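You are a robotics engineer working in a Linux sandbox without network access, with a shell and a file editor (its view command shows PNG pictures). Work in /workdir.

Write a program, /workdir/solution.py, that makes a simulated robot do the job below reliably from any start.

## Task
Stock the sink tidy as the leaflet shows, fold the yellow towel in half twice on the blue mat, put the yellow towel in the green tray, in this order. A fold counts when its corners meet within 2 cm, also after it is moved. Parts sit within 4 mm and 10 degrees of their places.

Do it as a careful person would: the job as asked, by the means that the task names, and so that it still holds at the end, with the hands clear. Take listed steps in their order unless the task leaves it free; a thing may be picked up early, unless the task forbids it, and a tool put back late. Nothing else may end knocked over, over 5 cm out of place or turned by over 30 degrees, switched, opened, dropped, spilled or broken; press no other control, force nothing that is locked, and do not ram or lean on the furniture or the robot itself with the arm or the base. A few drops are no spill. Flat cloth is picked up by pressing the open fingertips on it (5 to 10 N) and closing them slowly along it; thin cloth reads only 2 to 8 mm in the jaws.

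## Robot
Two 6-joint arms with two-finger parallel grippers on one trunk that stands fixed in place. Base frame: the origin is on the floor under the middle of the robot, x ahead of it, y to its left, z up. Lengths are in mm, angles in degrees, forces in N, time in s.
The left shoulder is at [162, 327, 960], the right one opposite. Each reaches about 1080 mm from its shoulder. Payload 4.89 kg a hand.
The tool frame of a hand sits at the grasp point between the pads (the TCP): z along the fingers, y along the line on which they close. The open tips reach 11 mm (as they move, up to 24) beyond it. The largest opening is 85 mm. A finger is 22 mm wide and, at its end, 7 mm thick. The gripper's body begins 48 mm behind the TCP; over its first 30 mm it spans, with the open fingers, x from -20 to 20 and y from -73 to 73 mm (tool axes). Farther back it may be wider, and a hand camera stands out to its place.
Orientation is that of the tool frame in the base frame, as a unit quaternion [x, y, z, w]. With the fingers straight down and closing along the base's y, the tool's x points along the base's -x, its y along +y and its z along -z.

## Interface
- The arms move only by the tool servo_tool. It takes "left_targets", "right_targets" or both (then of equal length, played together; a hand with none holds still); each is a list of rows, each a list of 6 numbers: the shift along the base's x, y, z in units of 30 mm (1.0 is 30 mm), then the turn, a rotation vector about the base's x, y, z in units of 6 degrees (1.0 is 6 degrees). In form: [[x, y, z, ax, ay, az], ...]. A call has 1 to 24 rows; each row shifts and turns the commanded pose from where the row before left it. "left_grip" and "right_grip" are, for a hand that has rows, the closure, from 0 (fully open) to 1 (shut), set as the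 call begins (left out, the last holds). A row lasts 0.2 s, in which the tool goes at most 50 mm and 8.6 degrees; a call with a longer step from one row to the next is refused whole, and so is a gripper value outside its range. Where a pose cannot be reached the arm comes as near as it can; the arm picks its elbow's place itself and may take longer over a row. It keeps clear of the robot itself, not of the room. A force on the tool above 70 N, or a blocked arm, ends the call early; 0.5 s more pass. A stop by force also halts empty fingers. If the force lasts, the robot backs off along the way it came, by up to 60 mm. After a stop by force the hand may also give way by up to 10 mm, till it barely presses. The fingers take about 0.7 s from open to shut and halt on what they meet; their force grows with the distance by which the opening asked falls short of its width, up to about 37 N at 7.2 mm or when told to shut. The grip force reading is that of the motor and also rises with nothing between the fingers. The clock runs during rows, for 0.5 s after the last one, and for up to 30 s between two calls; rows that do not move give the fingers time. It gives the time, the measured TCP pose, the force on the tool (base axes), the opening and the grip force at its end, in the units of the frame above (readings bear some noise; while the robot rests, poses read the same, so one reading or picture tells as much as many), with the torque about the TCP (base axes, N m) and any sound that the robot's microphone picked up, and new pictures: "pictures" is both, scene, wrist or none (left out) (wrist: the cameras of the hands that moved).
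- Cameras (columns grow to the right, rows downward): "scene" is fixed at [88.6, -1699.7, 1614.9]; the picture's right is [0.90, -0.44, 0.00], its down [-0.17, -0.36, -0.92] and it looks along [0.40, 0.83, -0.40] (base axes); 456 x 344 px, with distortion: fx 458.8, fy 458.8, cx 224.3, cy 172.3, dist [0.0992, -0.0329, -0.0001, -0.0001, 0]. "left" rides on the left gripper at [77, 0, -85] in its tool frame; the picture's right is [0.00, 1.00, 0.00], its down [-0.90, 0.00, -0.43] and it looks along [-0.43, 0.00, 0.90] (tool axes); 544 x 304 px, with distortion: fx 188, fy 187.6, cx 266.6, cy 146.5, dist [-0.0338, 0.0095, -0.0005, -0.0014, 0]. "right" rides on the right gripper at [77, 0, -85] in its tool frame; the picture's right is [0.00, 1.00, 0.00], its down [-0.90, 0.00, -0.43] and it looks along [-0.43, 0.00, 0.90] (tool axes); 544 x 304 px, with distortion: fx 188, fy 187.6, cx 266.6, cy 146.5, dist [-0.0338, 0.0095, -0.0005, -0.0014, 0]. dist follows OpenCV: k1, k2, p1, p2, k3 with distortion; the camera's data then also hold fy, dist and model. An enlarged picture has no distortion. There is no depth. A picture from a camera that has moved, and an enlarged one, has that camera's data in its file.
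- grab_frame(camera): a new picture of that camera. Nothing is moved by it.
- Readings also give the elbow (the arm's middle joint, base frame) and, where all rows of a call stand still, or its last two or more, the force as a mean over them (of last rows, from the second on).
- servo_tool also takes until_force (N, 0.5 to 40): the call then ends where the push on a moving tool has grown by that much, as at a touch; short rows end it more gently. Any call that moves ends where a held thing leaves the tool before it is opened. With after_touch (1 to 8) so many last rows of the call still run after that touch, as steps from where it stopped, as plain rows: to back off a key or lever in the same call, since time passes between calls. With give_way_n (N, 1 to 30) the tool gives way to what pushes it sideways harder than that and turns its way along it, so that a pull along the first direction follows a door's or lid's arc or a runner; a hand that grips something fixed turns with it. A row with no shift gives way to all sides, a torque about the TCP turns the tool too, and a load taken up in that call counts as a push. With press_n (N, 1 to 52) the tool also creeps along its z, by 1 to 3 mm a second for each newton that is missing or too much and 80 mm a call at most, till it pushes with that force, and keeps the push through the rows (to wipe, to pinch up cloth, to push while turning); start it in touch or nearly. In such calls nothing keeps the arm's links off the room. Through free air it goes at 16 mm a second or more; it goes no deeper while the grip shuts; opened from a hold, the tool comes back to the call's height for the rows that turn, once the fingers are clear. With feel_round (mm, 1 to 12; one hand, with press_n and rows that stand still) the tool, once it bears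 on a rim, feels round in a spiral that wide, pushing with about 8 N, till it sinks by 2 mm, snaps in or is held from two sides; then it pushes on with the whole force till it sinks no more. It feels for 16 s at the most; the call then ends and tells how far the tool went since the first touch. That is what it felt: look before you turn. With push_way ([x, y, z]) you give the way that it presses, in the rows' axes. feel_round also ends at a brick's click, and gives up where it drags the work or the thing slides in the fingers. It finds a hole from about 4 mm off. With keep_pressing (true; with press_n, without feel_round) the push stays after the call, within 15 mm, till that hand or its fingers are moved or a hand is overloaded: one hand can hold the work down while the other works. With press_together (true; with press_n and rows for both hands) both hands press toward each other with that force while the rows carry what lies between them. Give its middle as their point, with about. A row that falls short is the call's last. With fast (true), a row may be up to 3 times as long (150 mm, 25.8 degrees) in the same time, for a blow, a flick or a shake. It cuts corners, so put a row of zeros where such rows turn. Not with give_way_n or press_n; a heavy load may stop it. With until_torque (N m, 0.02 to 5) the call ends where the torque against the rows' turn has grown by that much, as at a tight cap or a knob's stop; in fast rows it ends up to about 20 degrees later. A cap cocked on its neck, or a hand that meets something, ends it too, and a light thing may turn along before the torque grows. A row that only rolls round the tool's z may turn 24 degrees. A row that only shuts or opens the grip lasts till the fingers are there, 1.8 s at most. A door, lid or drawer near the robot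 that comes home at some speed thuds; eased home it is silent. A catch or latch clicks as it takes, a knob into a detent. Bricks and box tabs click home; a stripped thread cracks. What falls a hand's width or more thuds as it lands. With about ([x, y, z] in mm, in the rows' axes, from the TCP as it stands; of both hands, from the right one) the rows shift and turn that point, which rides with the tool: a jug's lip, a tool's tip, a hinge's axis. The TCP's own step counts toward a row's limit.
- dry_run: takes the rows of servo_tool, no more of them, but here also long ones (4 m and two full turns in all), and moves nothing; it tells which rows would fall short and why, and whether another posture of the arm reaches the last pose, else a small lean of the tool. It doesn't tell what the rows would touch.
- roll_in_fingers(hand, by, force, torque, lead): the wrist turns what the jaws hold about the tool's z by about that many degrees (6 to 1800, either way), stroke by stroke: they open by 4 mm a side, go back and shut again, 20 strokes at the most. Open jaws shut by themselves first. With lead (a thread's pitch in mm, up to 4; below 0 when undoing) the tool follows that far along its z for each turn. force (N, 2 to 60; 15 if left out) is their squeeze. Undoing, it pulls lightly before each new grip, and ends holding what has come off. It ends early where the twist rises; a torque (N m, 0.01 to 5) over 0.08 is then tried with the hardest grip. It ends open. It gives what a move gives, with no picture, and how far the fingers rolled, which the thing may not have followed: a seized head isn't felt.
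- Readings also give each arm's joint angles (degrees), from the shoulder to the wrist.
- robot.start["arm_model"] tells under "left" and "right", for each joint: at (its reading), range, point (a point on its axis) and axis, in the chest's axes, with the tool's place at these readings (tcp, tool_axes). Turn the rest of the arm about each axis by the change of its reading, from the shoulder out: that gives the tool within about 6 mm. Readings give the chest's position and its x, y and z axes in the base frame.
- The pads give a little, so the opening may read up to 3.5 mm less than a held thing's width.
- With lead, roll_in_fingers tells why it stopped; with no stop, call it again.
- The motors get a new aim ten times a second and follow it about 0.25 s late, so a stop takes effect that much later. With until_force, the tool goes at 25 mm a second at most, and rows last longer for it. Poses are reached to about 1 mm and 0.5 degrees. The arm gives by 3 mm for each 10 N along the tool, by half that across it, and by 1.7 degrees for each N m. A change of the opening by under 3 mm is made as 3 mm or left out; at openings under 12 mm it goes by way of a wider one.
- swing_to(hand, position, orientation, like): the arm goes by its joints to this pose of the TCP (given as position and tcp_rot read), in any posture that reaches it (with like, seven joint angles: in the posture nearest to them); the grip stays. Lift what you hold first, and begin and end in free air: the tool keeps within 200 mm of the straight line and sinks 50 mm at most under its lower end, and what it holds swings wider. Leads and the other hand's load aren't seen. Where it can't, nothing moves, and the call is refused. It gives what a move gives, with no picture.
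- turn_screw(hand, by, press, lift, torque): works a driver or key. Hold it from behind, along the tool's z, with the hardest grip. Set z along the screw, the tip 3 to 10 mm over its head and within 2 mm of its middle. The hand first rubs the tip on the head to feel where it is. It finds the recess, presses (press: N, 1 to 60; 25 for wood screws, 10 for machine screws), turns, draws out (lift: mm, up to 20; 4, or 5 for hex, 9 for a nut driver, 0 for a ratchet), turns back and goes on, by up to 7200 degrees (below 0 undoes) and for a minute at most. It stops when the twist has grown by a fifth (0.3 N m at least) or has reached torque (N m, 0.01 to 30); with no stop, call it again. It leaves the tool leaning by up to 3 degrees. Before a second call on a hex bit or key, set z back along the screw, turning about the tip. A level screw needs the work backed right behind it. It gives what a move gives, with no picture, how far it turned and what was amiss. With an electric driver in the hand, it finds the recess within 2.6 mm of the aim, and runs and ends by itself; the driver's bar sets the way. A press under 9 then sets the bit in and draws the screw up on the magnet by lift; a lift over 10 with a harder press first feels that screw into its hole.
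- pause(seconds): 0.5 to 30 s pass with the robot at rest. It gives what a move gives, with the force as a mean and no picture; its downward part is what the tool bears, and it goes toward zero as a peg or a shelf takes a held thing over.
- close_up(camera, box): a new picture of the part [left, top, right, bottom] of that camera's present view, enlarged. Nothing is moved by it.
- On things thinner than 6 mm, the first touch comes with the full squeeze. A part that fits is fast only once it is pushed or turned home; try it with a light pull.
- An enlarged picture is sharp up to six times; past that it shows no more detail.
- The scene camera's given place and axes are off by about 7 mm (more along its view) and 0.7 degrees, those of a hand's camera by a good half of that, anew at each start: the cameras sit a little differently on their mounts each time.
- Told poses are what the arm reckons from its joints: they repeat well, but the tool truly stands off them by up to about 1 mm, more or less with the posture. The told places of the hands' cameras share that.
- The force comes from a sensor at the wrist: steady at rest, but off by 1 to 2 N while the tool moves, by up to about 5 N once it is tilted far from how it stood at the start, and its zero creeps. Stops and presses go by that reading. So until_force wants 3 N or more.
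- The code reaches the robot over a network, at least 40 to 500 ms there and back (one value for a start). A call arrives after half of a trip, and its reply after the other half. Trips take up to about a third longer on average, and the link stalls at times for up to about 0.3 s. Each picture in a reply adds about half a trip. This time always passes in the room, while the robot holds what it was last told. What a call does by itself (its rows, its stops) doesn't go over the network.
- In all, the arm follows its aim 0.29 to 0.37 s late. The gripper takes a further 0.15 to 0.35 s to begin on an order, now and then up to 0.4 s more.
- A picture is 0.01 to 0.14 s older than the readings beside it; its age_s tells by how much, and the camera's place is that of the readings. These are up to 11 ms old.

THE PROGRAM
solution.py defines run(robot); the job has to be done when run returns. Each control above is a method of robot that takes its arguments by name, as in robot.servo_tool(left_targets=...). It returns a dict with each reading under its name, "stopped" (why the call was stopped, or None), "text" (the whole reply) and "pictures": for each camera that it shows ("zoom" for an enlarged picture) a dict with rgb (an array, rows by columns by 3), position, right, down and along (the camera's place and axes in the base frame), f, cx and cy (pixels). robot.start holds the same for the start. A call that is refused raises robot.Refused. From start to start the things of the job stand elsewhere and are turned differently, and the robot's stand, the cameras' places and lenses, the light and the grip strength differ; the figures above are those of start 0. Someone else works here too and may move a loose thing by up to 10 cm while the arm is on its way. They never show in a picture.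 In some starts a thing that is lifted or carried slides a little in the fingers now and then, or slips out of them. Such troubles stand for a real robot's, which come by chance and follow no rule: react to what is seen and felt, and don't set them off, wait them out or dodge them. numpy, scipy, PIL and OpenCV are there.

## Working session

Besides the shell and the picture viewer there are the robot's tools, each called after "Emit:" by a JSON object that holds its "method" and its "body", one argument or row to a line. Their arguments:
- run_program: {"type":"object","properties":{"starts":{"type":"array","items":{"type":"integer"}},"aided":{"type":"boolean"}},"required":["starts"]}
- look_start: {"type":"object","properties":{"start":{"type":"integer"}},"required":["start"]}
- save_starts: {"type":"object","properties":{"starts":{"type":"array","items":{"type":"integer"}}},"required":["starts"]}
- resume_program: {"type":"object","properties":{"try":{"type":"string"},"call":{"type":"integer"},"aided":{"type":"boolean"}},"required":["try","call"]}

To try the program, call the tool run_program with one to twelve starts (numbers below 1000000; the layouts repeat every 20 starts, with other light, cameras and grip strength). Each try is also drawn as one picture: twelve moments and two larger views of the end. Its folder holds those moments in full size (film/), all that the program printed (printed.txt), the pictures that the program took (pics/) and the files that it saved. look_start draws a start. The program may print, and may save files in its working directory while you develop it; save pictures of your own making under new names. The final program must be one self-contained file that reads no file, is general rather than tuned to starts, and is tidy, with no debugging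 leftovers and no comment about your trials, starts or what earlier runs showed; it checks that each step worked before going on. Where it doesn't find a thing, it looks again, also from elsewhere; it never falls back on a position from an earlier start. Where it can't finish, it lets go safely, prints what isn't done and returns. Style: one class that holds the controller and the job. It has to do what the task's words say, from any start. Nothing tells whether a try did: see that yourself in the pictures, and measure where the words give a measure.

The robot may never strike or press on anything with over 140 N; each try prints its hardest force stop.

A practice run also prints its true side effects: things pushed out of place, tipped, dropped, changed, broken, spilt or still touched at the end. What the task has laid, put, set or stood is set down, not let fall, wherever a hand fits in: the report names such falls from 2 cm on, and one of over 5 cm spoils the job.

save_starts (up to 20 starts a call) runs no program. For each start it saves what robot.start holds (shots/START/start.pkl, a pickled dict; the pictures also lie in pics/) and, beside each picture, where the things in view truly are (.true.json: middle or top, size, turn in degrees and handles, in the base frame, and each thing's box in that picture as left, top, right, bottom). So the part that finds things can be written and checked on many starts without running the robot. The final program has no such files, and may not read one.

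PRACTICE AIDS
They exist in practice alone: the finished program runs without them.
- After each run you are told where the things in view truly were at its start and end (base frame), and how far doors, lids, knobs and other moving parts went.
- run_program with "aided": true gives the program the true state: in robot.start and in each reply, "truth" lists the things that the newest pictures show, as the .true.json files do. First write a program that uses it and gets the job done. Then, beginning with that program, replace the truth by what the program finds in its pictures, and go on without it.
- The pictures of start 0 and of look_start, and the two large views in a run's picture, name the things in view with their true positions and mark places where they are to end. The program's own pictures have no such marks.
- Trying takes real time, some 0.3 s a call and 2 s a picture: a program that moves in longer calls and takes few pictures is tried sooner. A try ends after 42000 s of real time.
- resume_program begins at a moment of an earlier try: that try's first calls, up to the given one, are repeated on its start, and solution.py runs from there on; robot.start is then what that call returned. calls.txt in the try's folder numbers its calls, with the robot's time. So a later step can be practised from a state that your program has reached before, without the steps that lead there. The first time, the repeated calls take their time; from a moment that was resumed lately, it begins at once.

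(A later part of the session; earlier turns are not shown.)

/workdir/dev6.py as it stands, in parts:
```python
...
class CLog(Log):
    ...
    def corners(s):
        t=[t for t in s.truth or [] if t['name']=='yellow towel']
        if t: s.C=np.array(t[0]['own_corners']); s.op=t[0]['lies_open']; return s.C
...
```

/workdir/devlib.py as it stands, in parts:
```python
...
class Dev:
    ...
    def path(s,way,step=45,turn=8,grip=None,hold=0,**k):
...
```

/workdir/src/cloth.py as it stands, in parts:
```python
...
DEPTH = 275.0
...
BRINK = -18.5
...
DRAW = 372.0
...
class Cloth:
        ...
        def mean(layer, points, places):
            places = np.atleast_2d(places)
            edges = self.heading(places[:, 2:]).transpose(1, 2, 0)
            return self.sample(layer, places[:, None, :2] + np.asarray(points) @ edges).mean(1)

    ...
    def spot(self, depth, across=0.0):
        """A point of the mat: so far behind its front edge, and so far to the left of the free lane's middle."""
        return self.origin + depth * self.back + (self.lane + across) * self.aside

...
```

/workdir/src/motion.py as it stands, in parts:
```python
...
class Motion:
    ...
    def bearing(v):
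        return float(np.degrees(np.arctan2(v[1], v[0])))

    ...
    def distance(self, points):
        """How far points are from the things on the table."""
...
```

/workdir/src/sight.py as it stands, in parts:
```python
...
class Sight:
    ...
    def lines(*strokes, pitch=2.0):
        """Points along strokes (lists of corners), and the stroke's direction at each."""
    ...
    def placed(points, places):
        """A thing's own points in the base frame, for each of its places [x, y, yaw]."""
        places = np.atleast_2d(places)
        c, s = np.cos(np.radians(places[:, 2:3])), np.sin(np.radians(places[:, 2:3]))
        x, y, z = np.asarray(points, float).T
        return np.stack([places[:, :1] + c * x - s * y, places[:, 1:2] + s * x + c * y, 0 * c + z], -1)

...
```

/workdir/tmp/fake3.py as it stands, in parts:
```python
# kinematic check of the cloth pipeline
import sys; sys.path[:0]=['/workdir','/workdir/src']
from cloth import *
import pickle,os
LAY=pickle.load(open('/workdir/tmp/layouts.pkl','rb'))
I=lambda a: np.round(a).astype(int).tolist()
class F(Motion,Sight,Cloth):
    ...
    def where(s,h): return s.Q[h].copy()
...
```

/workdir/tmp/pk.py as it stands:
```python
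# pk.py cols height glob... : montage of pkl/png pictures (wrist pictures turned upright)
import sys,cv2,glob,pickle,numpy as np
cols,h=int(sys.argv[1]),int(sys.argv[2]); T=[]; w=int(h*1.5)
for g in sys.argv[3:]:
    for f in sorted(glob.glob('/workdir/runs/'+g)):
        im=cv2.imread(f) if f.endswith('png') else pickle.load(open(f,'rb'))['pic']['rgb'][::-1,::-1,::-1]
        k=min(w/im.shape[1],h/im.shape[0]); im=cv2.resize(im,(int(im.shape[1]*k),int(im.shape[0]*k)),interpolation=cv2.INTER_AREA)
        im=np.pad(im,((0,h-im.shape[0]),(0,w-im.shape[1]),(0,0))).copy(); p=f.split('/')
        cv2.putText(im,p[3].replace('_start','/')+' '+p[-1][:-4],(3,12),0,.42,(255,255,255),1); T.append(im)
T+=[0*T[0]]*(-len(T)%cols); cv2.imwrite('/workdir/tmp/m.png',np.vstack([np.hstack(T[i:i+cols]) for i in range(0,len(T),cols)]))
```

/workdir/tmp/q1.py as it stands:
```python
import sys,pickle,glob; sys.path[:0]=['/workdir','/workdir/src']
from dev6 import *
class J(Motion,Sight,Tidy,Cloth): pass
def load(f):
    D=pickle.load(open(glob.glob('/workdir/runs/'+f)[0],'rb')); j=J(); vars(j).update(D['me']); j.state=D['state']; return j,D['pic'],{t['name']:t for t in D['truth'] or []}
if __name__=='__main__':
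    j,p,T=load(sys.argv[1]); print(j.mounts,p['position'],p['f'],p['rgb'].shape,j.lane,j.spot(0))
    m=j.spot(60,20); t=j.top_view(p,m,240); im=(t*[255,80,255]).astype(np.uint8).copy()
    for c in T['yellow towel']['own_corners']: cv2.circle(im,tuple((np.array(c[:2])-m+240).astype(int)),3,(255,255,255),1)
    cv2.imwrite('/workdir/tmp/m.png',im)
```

```bash
cd /workdir && cat > tmp/lanes.py <<'E'
import sys; sys.path[:0]=['/workdir','/workdir/src','/workdir/tmp']
from fake3 import *
from q1 import load
def lane(self,corners,depth=0,slant=0):
    self.lane, lanes = 0.0, np.arange(-330, 331, 3.0)
    rim = self.lines([*corners, corners[0]], pitch=15)[0]
    rim = self.placed(np.vstack([rim,rim*[1,0.4,1]]), [*self.spot(depth), self.bearing(self.back) + slant])
    rim[..., 2] = np.where(rim[..., 2] > 0, TABLE + rim[..., 2], 0)
    rims = rim + lanes[:, None, None] * np.r_[self.aside, 0]
    away = np.linalg.norm(rims.mean(1)[:, :2] - (600, -80), axis=1)
    d=self.distance(rims).min(1); k=np.argmin(away / 5 - np.minimum(d, 30)); return int(lanes[k]),int(d[k])
half=145
def rep(j):
    o=[lane(j,[(0,-145,0),(0,157,0),(DEPTH,157,0),(DEPTH,-145,0)]),lane(j,[(0,-145,0),(0,157,0),(DEPTH,125,0),(DEPTH,-175,0)]),lane(j,[(0,-145,0),(0,157,0),(DEPTH,150,0),(DEPTH,-150,0)])]
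    for sl in (10,7):
        depth=BRINK-22+145*np.sin(np.radians(sl))
        o.append(lane(j,[(0, -half, 0), (0, half + 14, 0), (200, half + 14, 0), (DRAW, half-20, 45),(DRAW, -half, 45), (200, -half, 0)],depth,sl))
    return o
for n in range(20): print(n,rep(F(n)))
for s in (351,355,353,345):
    j,p,T=load(f'064_start{s}/*sight_tailr*'); print(s,rep(j))
E
python3 tmp/lanes.py; grep -E "TOOK|SEATED|socket|part " runs/064_start351/log.txt | cut -c1-200 | head -20; python3 tmp/pk.py 3 340 '064_start355/042*' '064_start355/045*' '064_start340/*scoop*' '064_start340/*end*' '064_start341/*scoop*' '064_start341/*end*'
```

```text
0 [(27, 31), (42, 24), (30, 31), (0, 30), (9, 30)]
1 [(39, 32), (51, 31), (45, 31), (9, 30), (18, 30)]
2 [(51, 32), (84, 30), (60, 29), (27, 29), (39, 31)]
3 [(39, 32), (42, 29), (39, 32), (6, 30), (15, 31)]
4 [(33, 31), (36, 31), (33, 32), (0, 32), (12, 29)]
5 [(48, 25), (57, 21), (51, 23), (24, 20), (30, 23)]
6 [(33, 28), (48, 25), (36, 29), (18, 22), (21, 24)]
7 [(36, 30), (48, 32), (42, 30), (6, 29), (15, 31)]
8 [(30, 30), (30, 31), (30, 31), (-3, 29), (6, 30)]
9 [(30, 45), (42, 37), (33, 43), (3, 47), (12, 47)]
10 [(39, 30), (45, 30), (39, 31), (12, 30), (21, 30)]
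11 [(39, 9), (48, 9), (42, 10), (21, 5), (27, 8)]
12 [(27, 26), (36, 19), (27, 26), (0, 31), (9, 31)]
13 [(54, 20), (66, 19), (57, 22), (30, 12), (36, 15)]
14 [(-18, 70), (-9, 50), (-18, 65), (-48, 50), (-39, 61)]
15 [(54, 3), (81, 8), (60, 4), (27, 6), (36, 7)]
16 [(24, 32), (39, 23), (27, 31), (6, 30), (12, 29)]
17 [(27, 30), (36, 25), (27, 31), (3, 31), (12, 31)]
18 [(42, 31), (51, 29), (45, 30), (15, 29), (24, 29)]
19 [(-18, 68), (-9, 48), (-18, 63), (-48, 50), (-39, 61)]
351 [(42, 6), (48, 6), (42, 6), (18, 0), (24, 3)]
355 [(66, 7), (87, 8), (72, 9), (36, 8), (48, 11)]
353 [(63, 23), (69, 18), (66, 21), (39, 13), (45, 17)]
345 [(51, 22), (60, 17), (54, 20), (27, 17), (33, 20)]
   part bottle [4.2, -0.1, -0.4] merit 1.53
   part brush [4.1, -0.2, -0.4] merit 1.96
   part stopper [3.8, -0.1, -0.4] merit 1.41
   part block [5.5, 0.2, -0.5] merit 1.64
   part soap [5.1, -0.1, -0.8] merit 1.78
   part bottle [2.3, 0.7, -0.4] merit 1.12
TOOK bottle (0, 12) 41.9 23.2
   socket bottle [0.9, -0.7, -0.5] 0.52
   part bottle [2.0, 0.1, 0.5] merit 1.0
SEATED bottle True [-0.2, -1.4] [751.0, 879.0] 0 t 44.6
   part brush [0.5, 0.5, -0.5] merit 1.7
TOOK brush (0, 0) 49.3 32.6
   part brush [4.3, -0.1, 7.3] merit 1.99
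   part stopper [3.2, 0.0, -0.7] merit 1.19
   part block [4.9, -1.1, 0.8] merit 1.58
   part soap [4.7, -0.6, 1.1] merit 1.71
   part brush [0.9, 1.1, 7.3] merit 1.75
TOOK brush (0, 0) 48.7 32.2
   socket brush [1.1, 0.2, -0.9] 0.45
   part brush [0.2, -0.1, 7.1] merit 1.54
```

View /workdir/tmp/m.png

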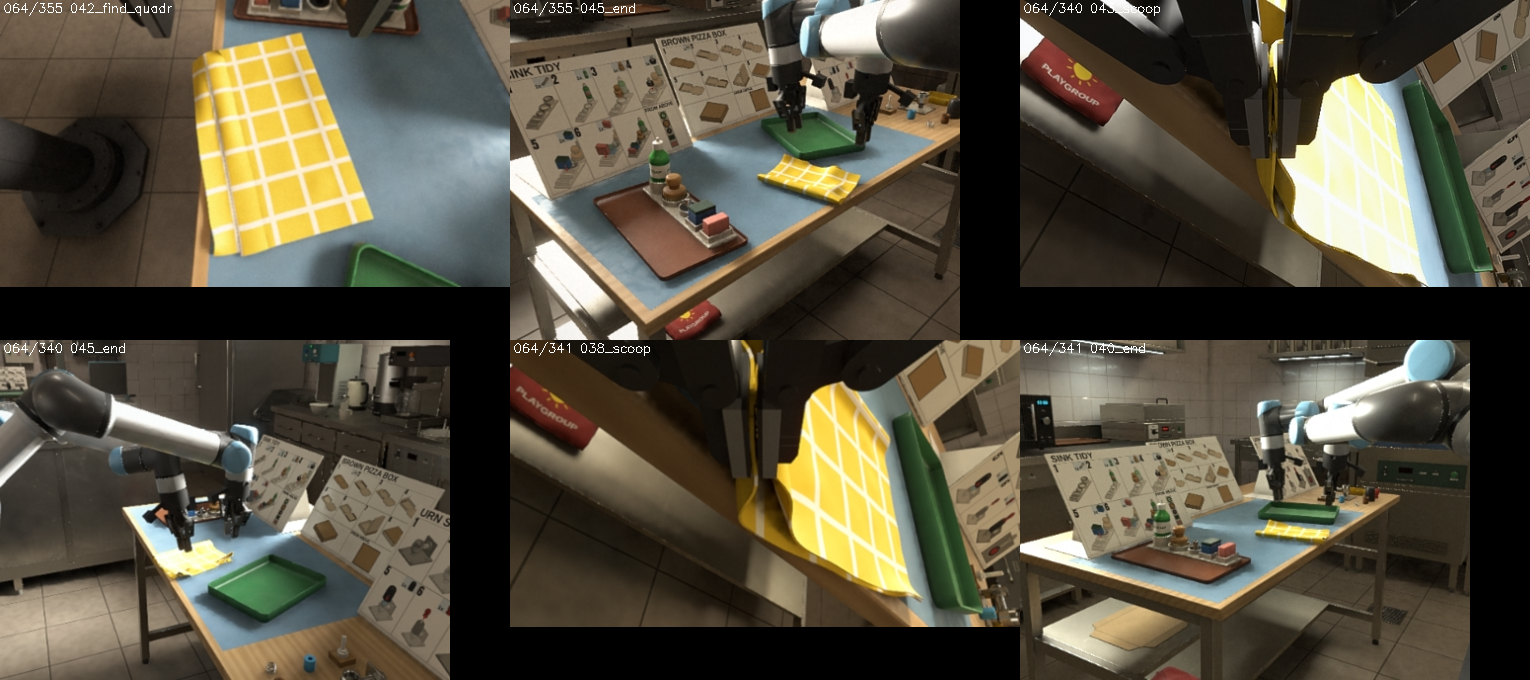

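```bash
cd /workdir && cat src/tidy.py; sed -n 1,80p dev5.py
```

```text
from sight import *


class Tidy:
    def socket(self, name):
        return np.r_[self.tidy[:2] + PARTS[name][5] * self.heading(self.tidy[2]), self.tidy[2]]

    def note_part(self, name, place, foot=FOOT):
        ratio, profile = PARTS[name][1:3]
        wide = 2 * max(r for _, r in profile)
        self.parts[name] = place
        if name not in self.homes or abs((place - self.tidy)[:2] @ self.heading(self.tidy[2] + 90)) > 55:
            self.homes[name] = place
        self.blocks[name] = (place[:2], place[2], (wide * (ratio or 0.9), wide * (1 if ratio else 0.9)), foot + profile[-1][0])

    def note_tidy(self, place):
        self.tidy = place
        self.blocks["tidy"] = (place[:2], place[2], (282, 64), FOOT + 22)
        self.blocks["tall socket"] = (self.socket("bottle")[:2], place[2], (50, 50), FOOT + 37)

    def overview(self, hand, stocked):
        """Finds the tidy and the parts that are not yet in it."""
        middle, angle = self.blocks["brown tray"][:2]
        yaw = min((angle + 180 * k for k in range(-2, 3)), key=lambda a: abs(a - self.bearing(self.back)))
        for shift, height in ((0, 280), (-50, 350), (50, 350)):
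            self.view(hand, middle + shift * self.heading(yaw), height, yaw)
            self.calibrate(hand)
            picture = self.look(hand, self.ring(FOOT, 230) + [*middle, 0])
            tidy = self.find_tidy(picture, np.r_[middle, yaw])
            if tidy is None:
                continue
            self.note_tidy(tidy)
            places = {name: self.find_part(picture, name, np.r_[middle, tidy[2]], 250) for name in PARTS if name not in stocked}
            for name, place in places.items():
                if place is not None:
                    self.note_part(name, place)
            if all(place is not None for place in places.values()):
                return
        raise Trouble("the tidy or one of its parts was not found")

    def grip_pose(self, name, place, turn, pitch, foot=FOOT):
        yaw = place[2] + turn
        q = self.pose(place, foot + PARTS[name][3] + 10 + 5 * np.sin(np.radians(pitch)), yaw, pitch * self.heading(yaw))
        q[:3] += 10 * self.rotation(q).apply(UP)
        return q

    def plan_grip(self, name, hands):
        """The hand, its turn against the part and its pitch that best reach both the part and its socket."""
        ratio, width = PARTS[name][1], PARTS[name][4]
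        self.blocks.pop(name, None)
        place, socket = self.parts[name], self.socket(name)
        place[2] = socket[2] + ((place[2] - socket[2] + 90) % 180 - 90 if ratio else 0)
        plans = []
        for hand in hands:
            for turn in range(-360, 361, 180 if ratio else 30):
                for pitch in range(0, 37, 6):
                    poses = np.array([self.grip_pose(name, spot, turn, pitch, FOOT + rise)
                                      for spot, rises in ((place, (0, 75)), (socket, (7, 75))) for rise in rises])
                    free, slack = self.room(hand, poses, width + 14)
                    cost = pitch + 3 * max(0, 15 - slack.min()) + 3 * max(0, 6 - free.min()) + abs(poses[0, 3] - self.where(hand)[3]) / 12
                    plans.append((cost + 12 * (turn % 180 > 0), hand, turn, pitch))
        self.note_part(name, place)
        return min(plans)

    def see_socket(self, name, picture):
        """Sights the tidy anew, from close above a socket."""
        socket = self.socket(name)
        points, ways = self.tidy_outline()
        points = points - [PARTS[name][5], 0, 0]
        seen = self.sample(picture["clear"], self.project(picture, self.placed(points, socket)))[0] > 0.5
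        place, contrast = self.snap(picture, (points[seen], ways[seen]), self.placed, socket, (4, 4, 0.4))
        if contrast < 0.17 or np.linalg.norm((place - socket)[:2]) > 6.5:
            raise Trouble("the tidy is no longer where it was")
        self.note_tidy(np.r_[place[:2] - PARTS[name][5] * self.heading(place[2]), place[2]])

    def close_look(self, hand, place):
        return self.look(hand, np.vstack([self.ring(z, 65) + [*place[:2], 0] for z in (FOOT, FOOT + 60)]))

    def take(self, name, hand):
        """Grips a part. Returns the turn and the pitch of the hand."""
        profile, height, width = PARTS[name][2:5]
        opening = width + 18
        for _ in range(4):
            _, _, turn, pitch = self.plan_grip(name, [hand])
            aim = self.parts[name]
            self.travel(hand, self.grip_pose(name, aim, turn, pitch, FOOT + profile[-1][0] - height + 14), opening)
            place = self.find_part(self.close_look(hand, aim), name, aim, 12)
            if place is None:
                raise Trouble(f"the {name} is no longer where it was")
            self.note_part(name, place)
            if np.linalg.norm((place - aim)[:2]) < 6:
                break
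        else:
            raise Trouble(f"the {name} could not be sighted")
        del self.blocks[name]
        self.grip(name, hand, self.grip_pose(name, place, turn, pitch))
        return turn, pitch

    def grip(self, name, hand, goal):
        width = PARTS[name][4]
        self.move({hand: [np.r_[goal[:2], self.where(hand)[2] - 8, goal[3:]]]}, gap=width + 18)
        self.must(self.move({hand: [goal]}, step=5, until_force=8))
        self.jaws([hand], width - (12 if name == "block" else 7), rows=7)
        if self.state[hand + "_finger_gap"] > width + 3 or self.state[hand + "_grasp_force"] < 3:
            raise Trouble(f"the {name} was not gripped")

    def carry(self, name, hand, turn, pitch, start, end):
        """Carries a gripped part low over the other things, from one place to above another."""
        footprint = self.lines(self.ring(0, max(r for _, r in PARTS[name][2]), PARTS[name][1]), pitch=8)[0]
        under = self.placed(footprint, np.linspace(start, end, 20))
        high = FOOT + PARTS[name][6] + 9
        while self.distance(under + high * UP).min() < 7:
            high += 4
        self.must(self.move({hand: [self.grip_pose(name, spot, turn, pitch, high) for spot in (start, end)]}, step=25, rest=1))

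    def lower(self, hand, goal):
        """Lowers a gripped part till it stands. Returns how far above its goal that is."""
        if not self.move({hand: [goal + [0, 0, 22, 0, 0, 0]]}, step=8, until_force=5):
            self.move({hand: [goal - [0, 0, 2, 0, 0, 0]]}, step=3, until_force=4)
        return self.where(hand)[2] - goal[2]

    def insert(self, name, hand, goal):
        """Lowers a part into its socket. Where it lands on the rim, it is lifted and tried a little to each side."""
        rim, lead = PARTS[name][6:]
        axes, lift = np.array([self.heading(goal[3]), self.heading(goal[3] + 90)]), 0
        for shift in ((0, 0), (2, 0), (-2, 0), (0, 2), (0, -2), (4, 0), (-4, 0), (2, 3), (2, -3), (-2, 3), (-2, -3)):
            aim, now = goal + [*np.add(shift, (lead, 0)) @ axes, 0, 0, 0, 0], self.where(hand) + [0, 0, lift, 0, 0, 0]
            self.move({hand: [now] * (lift > 0) + [np.r_[aim[:2], now[2], aim[3:]]]})
            if self.lower(hand, aim) < rim - 12:
                return
            lift = 7
        raise Trouble(f"the {name} does not go into its socket")

    def leave(self, name, hand):
        profile, height, width = PARTS[name][2:5]
        self.jaws([hand], width + 10)
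        self.move({hand: [self.where(hand) + [0, 0, profile[-1][0] - height + 16, 0, 0, 0]]}, step=25, rest=1)

    def put_back(self, name, hand, turn, pitch):
        """Stands the gripped part where it stood before."""
        self.carry(name, hand, turn, pitch, self.socket(name), self.homes[name])
        self.lower(hand, self.grip_pose(name, self.homes[name], turn, pitch, TABLE))
        self.leave(name, hand)

    def put(self, name, hand, turn, pitch):
        """Sets the gripped part into its socket, or back where it stood if that fails."""
        held = self.state[hand + "_finger_gap"]
        self.carry(name, hand, turn, pitch, self.parts[name], self.socket(name))
        if self.state[hand + "_finger_gap"] < held - 3 or self.state[hand + "_grasp_force"] < 2:
            raise Trouble(f"the {name} slipped out of the fingers")
        try:
            picture = self.close_look(hand, self.socket(name))
            foot = FOOT + self.where(hand)[2] - self.grip_pose(name, self.tidy, turn, pitch)[2]
            body = np.vstack([self.ring(foot + z, r + 2, PARTS[name][1]) for z, r in PARTS[name][2]])
            self.hide(picture, self.placed(body, self.socket(name))[0])
            self.see_socket(name, picture)
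            self.insert(name, hand, self.grip_pose(name, self.socket(name), turn, pitch, SEAT))
        except Trouble:
            self.put_back(name, hand, turn, pitch)
            raise
        self.leave(name, hand)
        if not self.seated(name, hand):
            self.grip(name, hand, self.grip_pose(name, self.socket(name), turn, pitch, SEAT + 3))
            self.put_back(name, hand, turn, pitch)
            raise Trouble(f"the {name} sat askew")

    def seated(self, name, hand):
        picture = self.close_look(hand, self.socket(name))
        place = self.find_part(picture, name, self.socket(name), 12, SEAT)
        return place is not None and np.linalg.norm((place - self.socket(name))[:2]) < 6.8

    def stock_tidy(self):
        hand = "left" if self.back[0] > 0.5 or self.back[1] < 0 else "right"
        self.park(OTHER[hand])
        self.overview(hand, [])
        stocked = []
        for name in PARTS:
            for attempt in range(5):
                try:
                    if attempt:
                        self.overview(hand, stocked)
                    self.put(name, hand, *self.take(name, hand))
                    break
                except Trouble as trouble:
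                    print(trouble)
                    self.jaws([hand], PARTS[name][4] + 18)
            else:
                raise Trouble(f"the {name} is not in the tidy")
            self.note_part(name, self.socket(name), SEAT)
            stocked.append(name)
        self.park(hand)
"""logging harness: uses truth only for printing"""
import sys; sys.path[:0]=['/workdir','/workdir/src']
from tidy import *
import pickle,traceback
I=lambda a: np.round(a).astype(int).tolist()
R1=lambda a: np.round(a,1).tolist()
NM=dict(zip(PARTS,('small dish soap bottle','wooden palm brush','black sink stopper','blue scouring block','pink soap bar')))
class Spy:
    def __init__(s,robot,job): s.r=robot; s.job=job; s.start=robot.start; s.Refused=robot.Refused
    def __getattr__(s,k):
        def f(**a):
            r=getattr(s.r,k)(**a); s.job.calls+=1
            for t in r.get('truth') or []: s.job.T[t['name']]=t
            if r.get('truth') is not None and r.get('pictures'): s.job.truth=r['truth']
            if k=='servo_tool' and (r['stopped'] or 'feel_round' in a or 'sound' in r['text'] or 'reach' in r['text']):
                s.job.say('   !',r['t'],(r['stopped'] or '')[:70],[l[:200] for l in r['text'].split('\n') if not l.startswith(('left_','right_','t:','chest','left joints','right joints','stopped'))][:4])
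            return r
        return f
class Log:
    def setup(s,robot):
        s.calls=0; s.T={}; s.k=0; s.truth=None; s.log=open('log.txt','w'); s.robot=Spy(robot,s); s.state=dict(robot.start); s.blocks={}; s.parts={}; s.homes={}; s.mounts={h:(np.zeros(4),-1) for h in HANDS}; s.gains={}
    def say(s,*a): print(*a,file=s.log,flush=True)
    def look(s,hand,points=None,raw=False):
        p=super().look(hand,points,raw); s.k+=1; who=sys._getframe(1).f_code.co_name
        f=sys._getframe(1)
        while who in('close_look','look_down','find_outlines','<listcomp>','find_tip','sight_ends','find_end','lies_at','<dictcomp>'): f=f.f_back; who=f.f_code.co_name
        name=f'{s.k:03d}_{who}{hand[0]}'; p['name']=name
        pickle.dump({'pic':p,'state':{k:v for k,v in s.state.items() if k not in('pictures','arm_model')},'truth':s.truth,'me':{k:v for k,v in vars(s).items() if k in('back','aside','origin','blocks','tidy','parts','lane','gains','mounts')}},open(name+'.pkl','wb'))
        s.say(' pic',name,'call',s.calls); return p
    def move(s,ways,step=46,gap=None,**k):
        P=s.spread(ways,step); n=len(next(iter(P.values()))); g=gap if gap is not None else 30
        w=[(h[0],I([x.min() for x in s.room(h,P[h],g)])) for h in P]; ap=s.apart(*[P[h] if h in P else np.repeat(s.where(h)[None],n,0) for h in HANDS],g).min()
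        r=super().move(ways,step,gap,**k); e=R1([np.linalg.norm((s.where(h)-ways[h][-1])[:3]) for h in ways])
        s.say('  mv',sys._getframe(1).f_code.co_name,s.state['t'],{h[0]:I(ways[h][-1]) for h in ways},w,'ap',round(ap),'err',e,'gap',[s.state[h+'_finger_gap'] for h in HANDS],(r or '')[:40])
        return r
    def err(s,name,place,add=0):
        t=s.T.get(name)
        if t is None or place is None: return place if place is None else I(place)
        d=place[:2]-t['centre'][:2]; a=s.heading(s.T['white sink tidy']['yaw']+90) if 'white sink tidy' in s.T else np.array([1,0])
        return R1([d@a,d@[-a[1],a[0]],(place[2]-t['yaw']-90+90)%180-90])
    def find_part(s,picture,name,near,reach,foot=FOOT):
        r=super().find_part(picture,name,near,reach,foot); s.say('   part',name,s.err(NM[name],r),'merit',round(float(s.merit),2)); return r
    def find_tidy(s,*a):
        r=super().find_tidy(*a); s.say('   tidy',s.err('white sink tidy',r),'score',round(float(s.ct),2)); return r
    def see_socket(s,name,picture):
        try: super().see_socket(name,picture)
        finally:
            t=s.T.get('white sink tidy'); a=s.heading(t['yaw']+90); d=s.socket(name)[:2]-t['centre'][:2]
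            s.say('   socket',name,R1([d@a-PARTS[name][5],d@[-a[1],a[0]],(s.tidy[2]-t['yaw'])%180-90]),round(float(s.ct),2))
    def survey(s):
        super().survey(); s.say('survey back',np.round(s.back,3),'origin',I(s.origin),{k:(I(v[0]),round(v[1]),I(v[2])) for k,v in s.blocks.items() if isinstance(k,str)},'')
    def take(s,name,hand):
        r=super().take(name,hand); s.say('TOOK',name,r,s.state[hand+'_finger_gap'],s.state[hand+'_grasp_force']); return r
    def jaws(s,hands,gap,rows=1):
        super().jaws(hands,gap,rows); s.say('  jaws',gap,[(s.state[h+'_finger_gap'],s.state[h+'_grasp_force']) for h in hands])
    def bias(s):
        s.nb=getattr(s,'nb',0)+1; b=3*s.heading(s.nb*100); s.say('BIAS',R1(b)); return np.r_[b,0,0,0,0]
    def seated(s,name,hand):
        r=super().seated(name,hand); t=s.T.get(NM[name]); w=s.T.get('white sink tidy')
        if t and w:
            a=s.heading(w['yaw']+90); d=np.array(t['centre'][:2])-w['centre'][:2]; s.say('SEATED',name,r,R1([d@a-PARTS[name][5],d@[-a[1],a[0]]]),t['foot_top_z'],t['tilt'],'t',s.state['t'])
        return r
    def snap(s,*a):
        r=super().snap(*a); s.ct=r[1]; return r
    def calibrate(s,hand):
        super().calibrate(hand); s.say('   mount',hand,R1(s.mounts[hand][0]),round(float(s.mounts[hand][1]),2),round(float(s.ct),2))
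```

```bash
cd /workdir && for s in 343 347 358; do echo "== $s"; awk '/^LANE/{exit} 1' runs/064_start$s/log.txt | grep -E "TOOK|SEATED|socket|mount|^PUT|FAIL|held" | cut -c1-150; done
```

```text
== 343
   mount left [1.2, -2.7, -0.6, 0.0] 0.58 0.58
   mount right [3.4, 3.2, -4.3, -0.0] 0.59 0.59
   mount right [3.4, 3.2, -4.3, -0.0] 0.59 0.56
TOOK bottle (0, 0) 42.3 18.4
   socket bottle [-0.7, 1.7, 0.4] 0.5
SEATED bottle True [0.4, 1.0] [751.0, 879.0] 0 t 56.1
TOOK brush (0, 0) 49.3 19.7
   socket brush [-0.4, 1.5, 0.6] 0.4
   mount right [3.4, 3.2, -4.3, -0.0] 0.59 0.57
TOOK brush (0, 0) 49.3 20.3
   socket brush [-1.1, 2.2, 0.8] 0.39
SEATED brush True [0.7, -1.0] [751.0, 813.0] 0 t 187.4
TOOK stopper (0, 0) 14.0 21.9
   socket stopper [-0.7, 1.9, 0.7] 0.44
SEATED stopper True [0.1, 1.0] [751.0, 783.0] 0 t 211.1
TOOK block (0, 0) 38.1 5.9
   socket block [-0.8, 1.6, 0.7] 0.41
SEATED block True [-1.0, 1.0] [751.0, 793.0] 0 t 234.7
TOOK soap (0, 0) 47.9 19.1
   socket soap [-0.7, 1.3, 0.6] 0.29
   mount right [3.4, 3.2, -4.3, -0.0] 0.59 0.57
TOOK soap (0, 0) 47.9 19.4
   socket soap [-0.7, 1.2, 0.8] 0.36
SEATED soap True [-1.0, -1.0] [751.0, 791.0] 0 t 363.7
== 347
   mount left [-2.2, 0.9, -4.8, -0.1] 0.55 0.55
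   mount right [-2.0, -3.8, 6.7, -0.3] 0.7 0.7
   mount left [-2.2, 0.9, -4.8, -0.1] 0.55 0.43
TOOK bottle (0, 6) 42.2 23.9
   socket bottle [-0.5, -0.0, -0.2] 0.45
SEATED bottle True [0.6, -0.2] [751.0, 879.0] 0 t 41.9
TOOK brush (0, 0) 49.2 32.9
   socket brush [2.8, -0.1, -0.1] 0.38
   mount left [-2.2, 0.9, -4.8, -0.1] 0.55 0.45
TOOK brush (0, 0) 49.2 33.3
   socket brush [3.1, 0.0, 0.1] 0.37
SEATED brush False [-0.3, 0.4] [751.0, 813.0] 0 t 149.3
   mount left [-2.2, 0.9, -4.8, -0.1] 0.55 0.45
TOOK brush (0, 0) 49.2 32.4
   socket brush [2.9, -0.2, 0.2] 0.36
SEATED brush True [0.7, 0.5] [751.0, 813.0] 0 t 213.9
TOOK stopper (0, 0) 14.1 29.8
   socket stopper [-0.6, -0.4, -0.3] 0.41
SEATED stopper True [-0.9, -0.7] [751.0, 783.0] 0 t 231.8
TOOK block (0, 0) 38.5 7.7
   socket block [-0.6, -0.1, -0.0] 0.37
SEATED block True [-2.1, -0.5] [751.0, 793.0] 0 t 250.5
TOOK soap (0, 0) 48.1 32.9
   socket soap [-1.6, -0.2, -0.1] 0.43
SEATED soap True [-0.2, -0.0] [751.0, 791.0] 0 t 268.4
== 358
   mount left [-0.4, -1.8, -7.5, 0.0] 0.61 0.61
   mount right [-0.0, -2.4, 2.5, 0.0] 0.48 0.48
   mount right [-0.0, -2.4, 2.5, 0.0] 0.48 0.39
TOOK bottle (0, 0) 42.2 24.1
   socket bottle [0.4, 1.3, 0.2] 0.51
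SEATED bottle True [-2.4, 0.4] [751.0, 879.0] 0 t 52.1
TOOK brush (0, 0) 49.2 41.7
   ! 64.7 stopped in row 7 (right hand): the held thing left the tool; the comma []
   mount right [-0.0, -2.4, 2.5, 0.0] 0.48 0.41
   mount right [-0.0, -2.4, 2.5, 0.0] 0.48 0.39
TOOK brush (0, 0) 50.0 39.7
   socket brush [-0.7, 1.0, 0.6] 0.38
SEATED brush False [5.8, 0.3] [751.0, 828.0] 21 t 110.3
   mount right [-0.0, -2.4, 2.5, 0.0] 0.48 0.4
   mount right [-0.0, -2.4, 2.5, 0.0] 0.48 0.41
TOOK brush (0, 0) 49.2 41.2
   socket brush [1.3, 1.3, 0.3] 0.48
SEATED brush True [-2.2, 1.7] [751.0, 813.0] 0 t 181.2
TOOK stopper (0, 0) 14.1 42.8
   socket stopper [-0.7, 0.9, 0.5] 0.39
SEATED stopper True [0.1, 0.6] [751.0, 783.0] 0 t 201.0
TOOK block (0, 0) 37.7 6.6
   socket block [-0.6, 0.7, -0.0] 0.4
SEATED block True [-0.1, 0.4] [751.0, 793.0] 0 t 221.1
TOOK soap (0, 0) 48.1 42.0
   socket soap [-0.2, 0.9, 0.6] 0.37
   mount right [-0.0, -2.4, 2.5, 0.0] 0.48 0.4
TOOK soap (0, 0) 48.1 41.8
   socket soap [-0.3, 0.5, 0.5] 0.34
SEATED soap True [-2.2, 0.1] [751.0, 791.0] 0 t 320.2
```

```bash
cd /workdir && awk '/TOOK block/{f=1} f' runs/064_start358/log.txt | awk '/^LANE/{exit} 1' | grep -E "part soap|socket soap|mv lower|TOOK|SEATED" | sed -E "s/\[\('.*err/err/; s/gap.*\]//" | cut -c1-120 | head -60; echo; awk '/SEATED bottle/{f=1} f' runs/064_start343/log.txt | awk '/SEATED brush/{exit} 1' | grep -E "part brush|socket |TOOK|SEATED|mv lower" | sed -E "s/\[\('.*err/err/; s/gap.*\]//" | cut -c1-120 | head -40
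```

```text
TOOK block (0, 0) 37.7 6.6
  mv lower 215.5 {'r': [433, -67, 788, 93, 0, 0]} err [0.6]  
  mv lower 218.3 {'r': [433, -67, 764, 93, 0, 0]} err [2.2]  stopped in row 9 (right hand): the force
SEATED block True [-0.1, 0.4] [751.0, 793.0] 0 t 221.1
   part soap [1.0, 0.4, -0.5] merit 1.28
TOOK soap (0, 0) 48.1 42.0
   socket soap [-0.2, 0.9, 0.6] 0.37
  mv lower 234.7 {'r': [435, -119, 792, 94, 0, 0]} err [0.7]  
  mv lower 236.4 {'r': [435, -119, 768, 94, 0, 0]} err [16.6]  stopped in row 5 (right hand): the force
  mv lower 238.7 {'r': [435, -117, 792, 94, 0, 0]} err [0.5]  
  mv lower 240.4 {'r': [435, -117, 768, 94, 0, 0]} err [16.4]  stopped in row 5 (right hand): the force
  mv lower 242.7 {'r': [435, -121, 792, 94, 0, 0]} err [0.2]  
  mv lower 244.4 {'r': [435, -121, 768, 94, 0, 0]} err [16.5]  stopped in row 5 (right hand): the force
  mv lower 246.7 {'r': [433, -119, 792, 94, 0, 0]} err [0.8]  
  mv lower 248.4 {'r': [433, -119, 768, 94, 0, 0]} err [16.6]  stopped in row 5 (right hand): the force
  mv lower 250.7 {'r': [437, -119, 792, 94, 0, 0]} err [0.5]  
  mv lower 252.4 {'r': [437, -119, 768, 94, 0, 0]} err [16.8]  stopped in row 5 (right hand): the force
  mv lower 254.7 {'r': [435, -115, 792, 94, 0, 0]} err [0.8]  
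  mv lower 256.4 {'r': [435, -115, 768, 94, 0, 0]} err [16.6]  stopped in row 5 (right hand): the force
  mv lower 258.6 {'r': [435, -123, 792, 94, 0, 0]} err [0.3]  
  mv lower 260.4 {'r': [435, -123, 768, 94, 0, 0]} err [16.8]  stopped in row 5 (right hand): the force
  mv lower 262.6 {'r': [432, -117, 792, 94, 0, 0]} err [0.3]  
  mv lower 264.3 {'r': [432, -117, 768, 94, 0, 0]} err [16.8]  stopped in row 4 (right hand): the force
  mv lower 266.5 {'r': [438, -117, 792, 94, 0, 0]} err [0.7]  
  mv lower 268.2 {'r': [438, -117, 768, 94, 0, 0]} err [16.8]  stopped in row 5 (right hand): the force
  mv lower 270.4 {'r': [432, -121, 792, 94, 0, 0]} err [1.1]  
  mv lower 272.1 {'r': [432, -121, 768, 94, 0, 0]} err [16.7]  stopped in row 5 (right hand): the force
  mv lower 274.4 {'r': [438, -121, 792, 94, 0, 0]} err [0.5]  
  mv lower 276.1 {'r': [438, -121, 768, 94, 0, 0]} err [16.7]  stopped in row 4 (right hand): the force
  mv lower 279.5 {'r': [346, -151, 781, 93, 0, 0]} err [0.4]  
  mv lower 281.9 {'r': [346, -151, 757, 93, 0, 0]} err [6.5]  stopped in row 9 (right hand): the force
   part soap [2.6, 1.2, 2.8] merit 1.6
   part soap [1.8, 0.7, -0.6] merit 1.32
TOOK soap (0, 0) 48.1 41.8
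   socket soap [-0.3, 0.5, 0.5] 0.34
  mv lower 306.4 {'r': [435, -119, 792, 93, 0, 0]} err [0.7]  
  mv lower 308.2 {'r': [435, -119, 768, 93, 0, 0]} err [15.7]  stopped in row 5 (right hand): the force
  mv lower 310.5 {'r': [435, -117, 792, 93, 0, 0]} err [0.6]  
  mv lower 312.3 {'r': [435, -117, 768, 93, 0, 0]} err [15.8]  stopped in row 5 (right hand): the force
  mv lower 314.6 {'r': [436, -121, 792, 93, 0, 0]} err [0.8]  
  mv lower 317.3 {'r': [436, -121, 768, 93, 0, 0]} err [2.0]  stopped in row 9 (right hand): the force
   part soap [5.8, 1.9, -0.2] merit 1.57
SEATED soap True [-2.2, 0.1] [751.0, 791.0] 0 t 320.2

SEATED bottle True [0.4, 1.0] [751.0, 879.0] 0 t 56.1
   part brush [-0.1, 1.4, 0.4] merit 1.44
TOOK brush (0, 0) 49.3 19.7
   socket brush [-0.4, 1.5, 0.6] 0.4
  mv lower 73.8 {'r': [439, -22, 792, 91, 0, 0]} err [0.4]  
  mv lower 75.7 {'r': [439, -22, 768, 91, 0, 0]} err [16.3]  stopped in row 5 (right hand): the force
  mv lower 78.6 {'r': [439, -20, 792, 91, 0, 0]} err [0.4]  
  mv lower 80.5 {'r': [439, -20, 768, 91, 0, 0]} err [16.0]  stopped in row 5 (right hand): the force
  mv lower 83.3 {'r': [439, -24, 792, 91, 0, 0]} err [0.7]  
  mv lower 85.3 {'r': [439, -24, 768, 91, 0, 0]} err [16.2]  stopped in row 5 (right hand): the force
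  mv lower 88.2 {'r': [437, -22, 792, 91, 0, 0]} err [0.7]  
  mv lower 90.3 {'r': [437, -22, 768, 91, 0, 0]} err [16.0]  stopped in row 5 (right hand): the force
  mv lower 93.1 {'r': [441, -22, 792, 91, 0, 0]} err [0.7]  
  mv lower 95.2 {'r': [441, -22, 768, 91, 0, 0]} err [14.4]  stopped in row 6 (right hand): the force
  mv lower 98.1 {'r': [439, -18, 792, 91, 0, 0]} err [0.4]  
  mv lower 100.0 {'r': [439, -18, 768, 91, 0, 0]} err [16.1]  stopped in row 5 (right hand): the force
  mv lower 102.8 {'r': [439, -26, 792, 91, 0, 0]} err [0.3]  
  mv lower 104.9 {'r': [439, -26, 768, 91, 0, 0]} err [17.0]  stopped in row 5 (right hand): the force
  mv lower 107.8 {'r': [436, -20, 792, 91, 0, 0]} err [0.9]  
  mv lower 109.8 {'r': [436, -20, 768, 91, 0, 0]} err [16.2]  stopped in row 5 (right hand): the force
  mv lower 112.6 {'r': [442, -20, 792, 91, 0, 0]} err [0.5]  
  mv lower 114.6 {'r': [442, -20, 768, 91, 0, 0]} err [16.5]  stopped in row 5 (right hand): the force
  mv lower 117.3 {'r': [436, -24, 792, 91, 0, 0]} err [0.8]  
  mv lower 119.4 {'r': [436, -24, 768, 91, 0, 0]} err [15.9]  stopped in row 5 (right hand): the force
  mv lower 122.2 {'r': [442, -24, 792, 91, 0, 0]} err [0.9]  
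  mv lower 124.3 {'r': [442, -24, 768, 91, 0, 0]} err [15.0]  stopped in row 6 (right hand): the force
  mv lower 128.3 {'r': [349, -20, 781, 90, 0, 0]} err [0.7]  
  mv lower 131.0 {'r': [349, -20, 757, 90, 0, 0]} err [6.3]  stopped in row 8 (right hand): the force
   part brush [1.3, 2.8, 0.5] merit 1.54
   part brush [0.5, 2.1, 0.5] merit 1.44
TOOK brush (0, 0) 49.3 20.3
   socket brush [-1.1, 2.2, 0.8] 0.39
  mv lower 161.7 {'r': [440, -22, 792, 91, 0, 0]} err [0.4]  
  mv lower 163.7 {'r': [440, -22, 768, 91, 0, 0]} err [15.9]  stopped in row 5 (right hand): the force
  mv lower 166.4 {'r': [440, -20, 792, 91, 0, 0]} err [0.9]  
  mv lower 168.4 {'r': [440, -20, 768, 91, 0, 0]} err [15.7]  stopped in row 5 (right hand): the force
  mv lower 171.1 {'r': [440, -24, 792, 91, 0, 0]} err [1.2]  
  mv lower 173.3 {'r': [440, -24, 768, 91, 0, 0]} err [15.6]  stopped in row 5 (right hand): the force
  mv lower 176.2 {'r': [438, -22, 792, 91, 0, 0]} err [0.3]  
  mv lower 178.2 {'r': [438, -22, 768, 91, 0, 0]} err [15.7]  stopped in row 5 (right hand): the force
```

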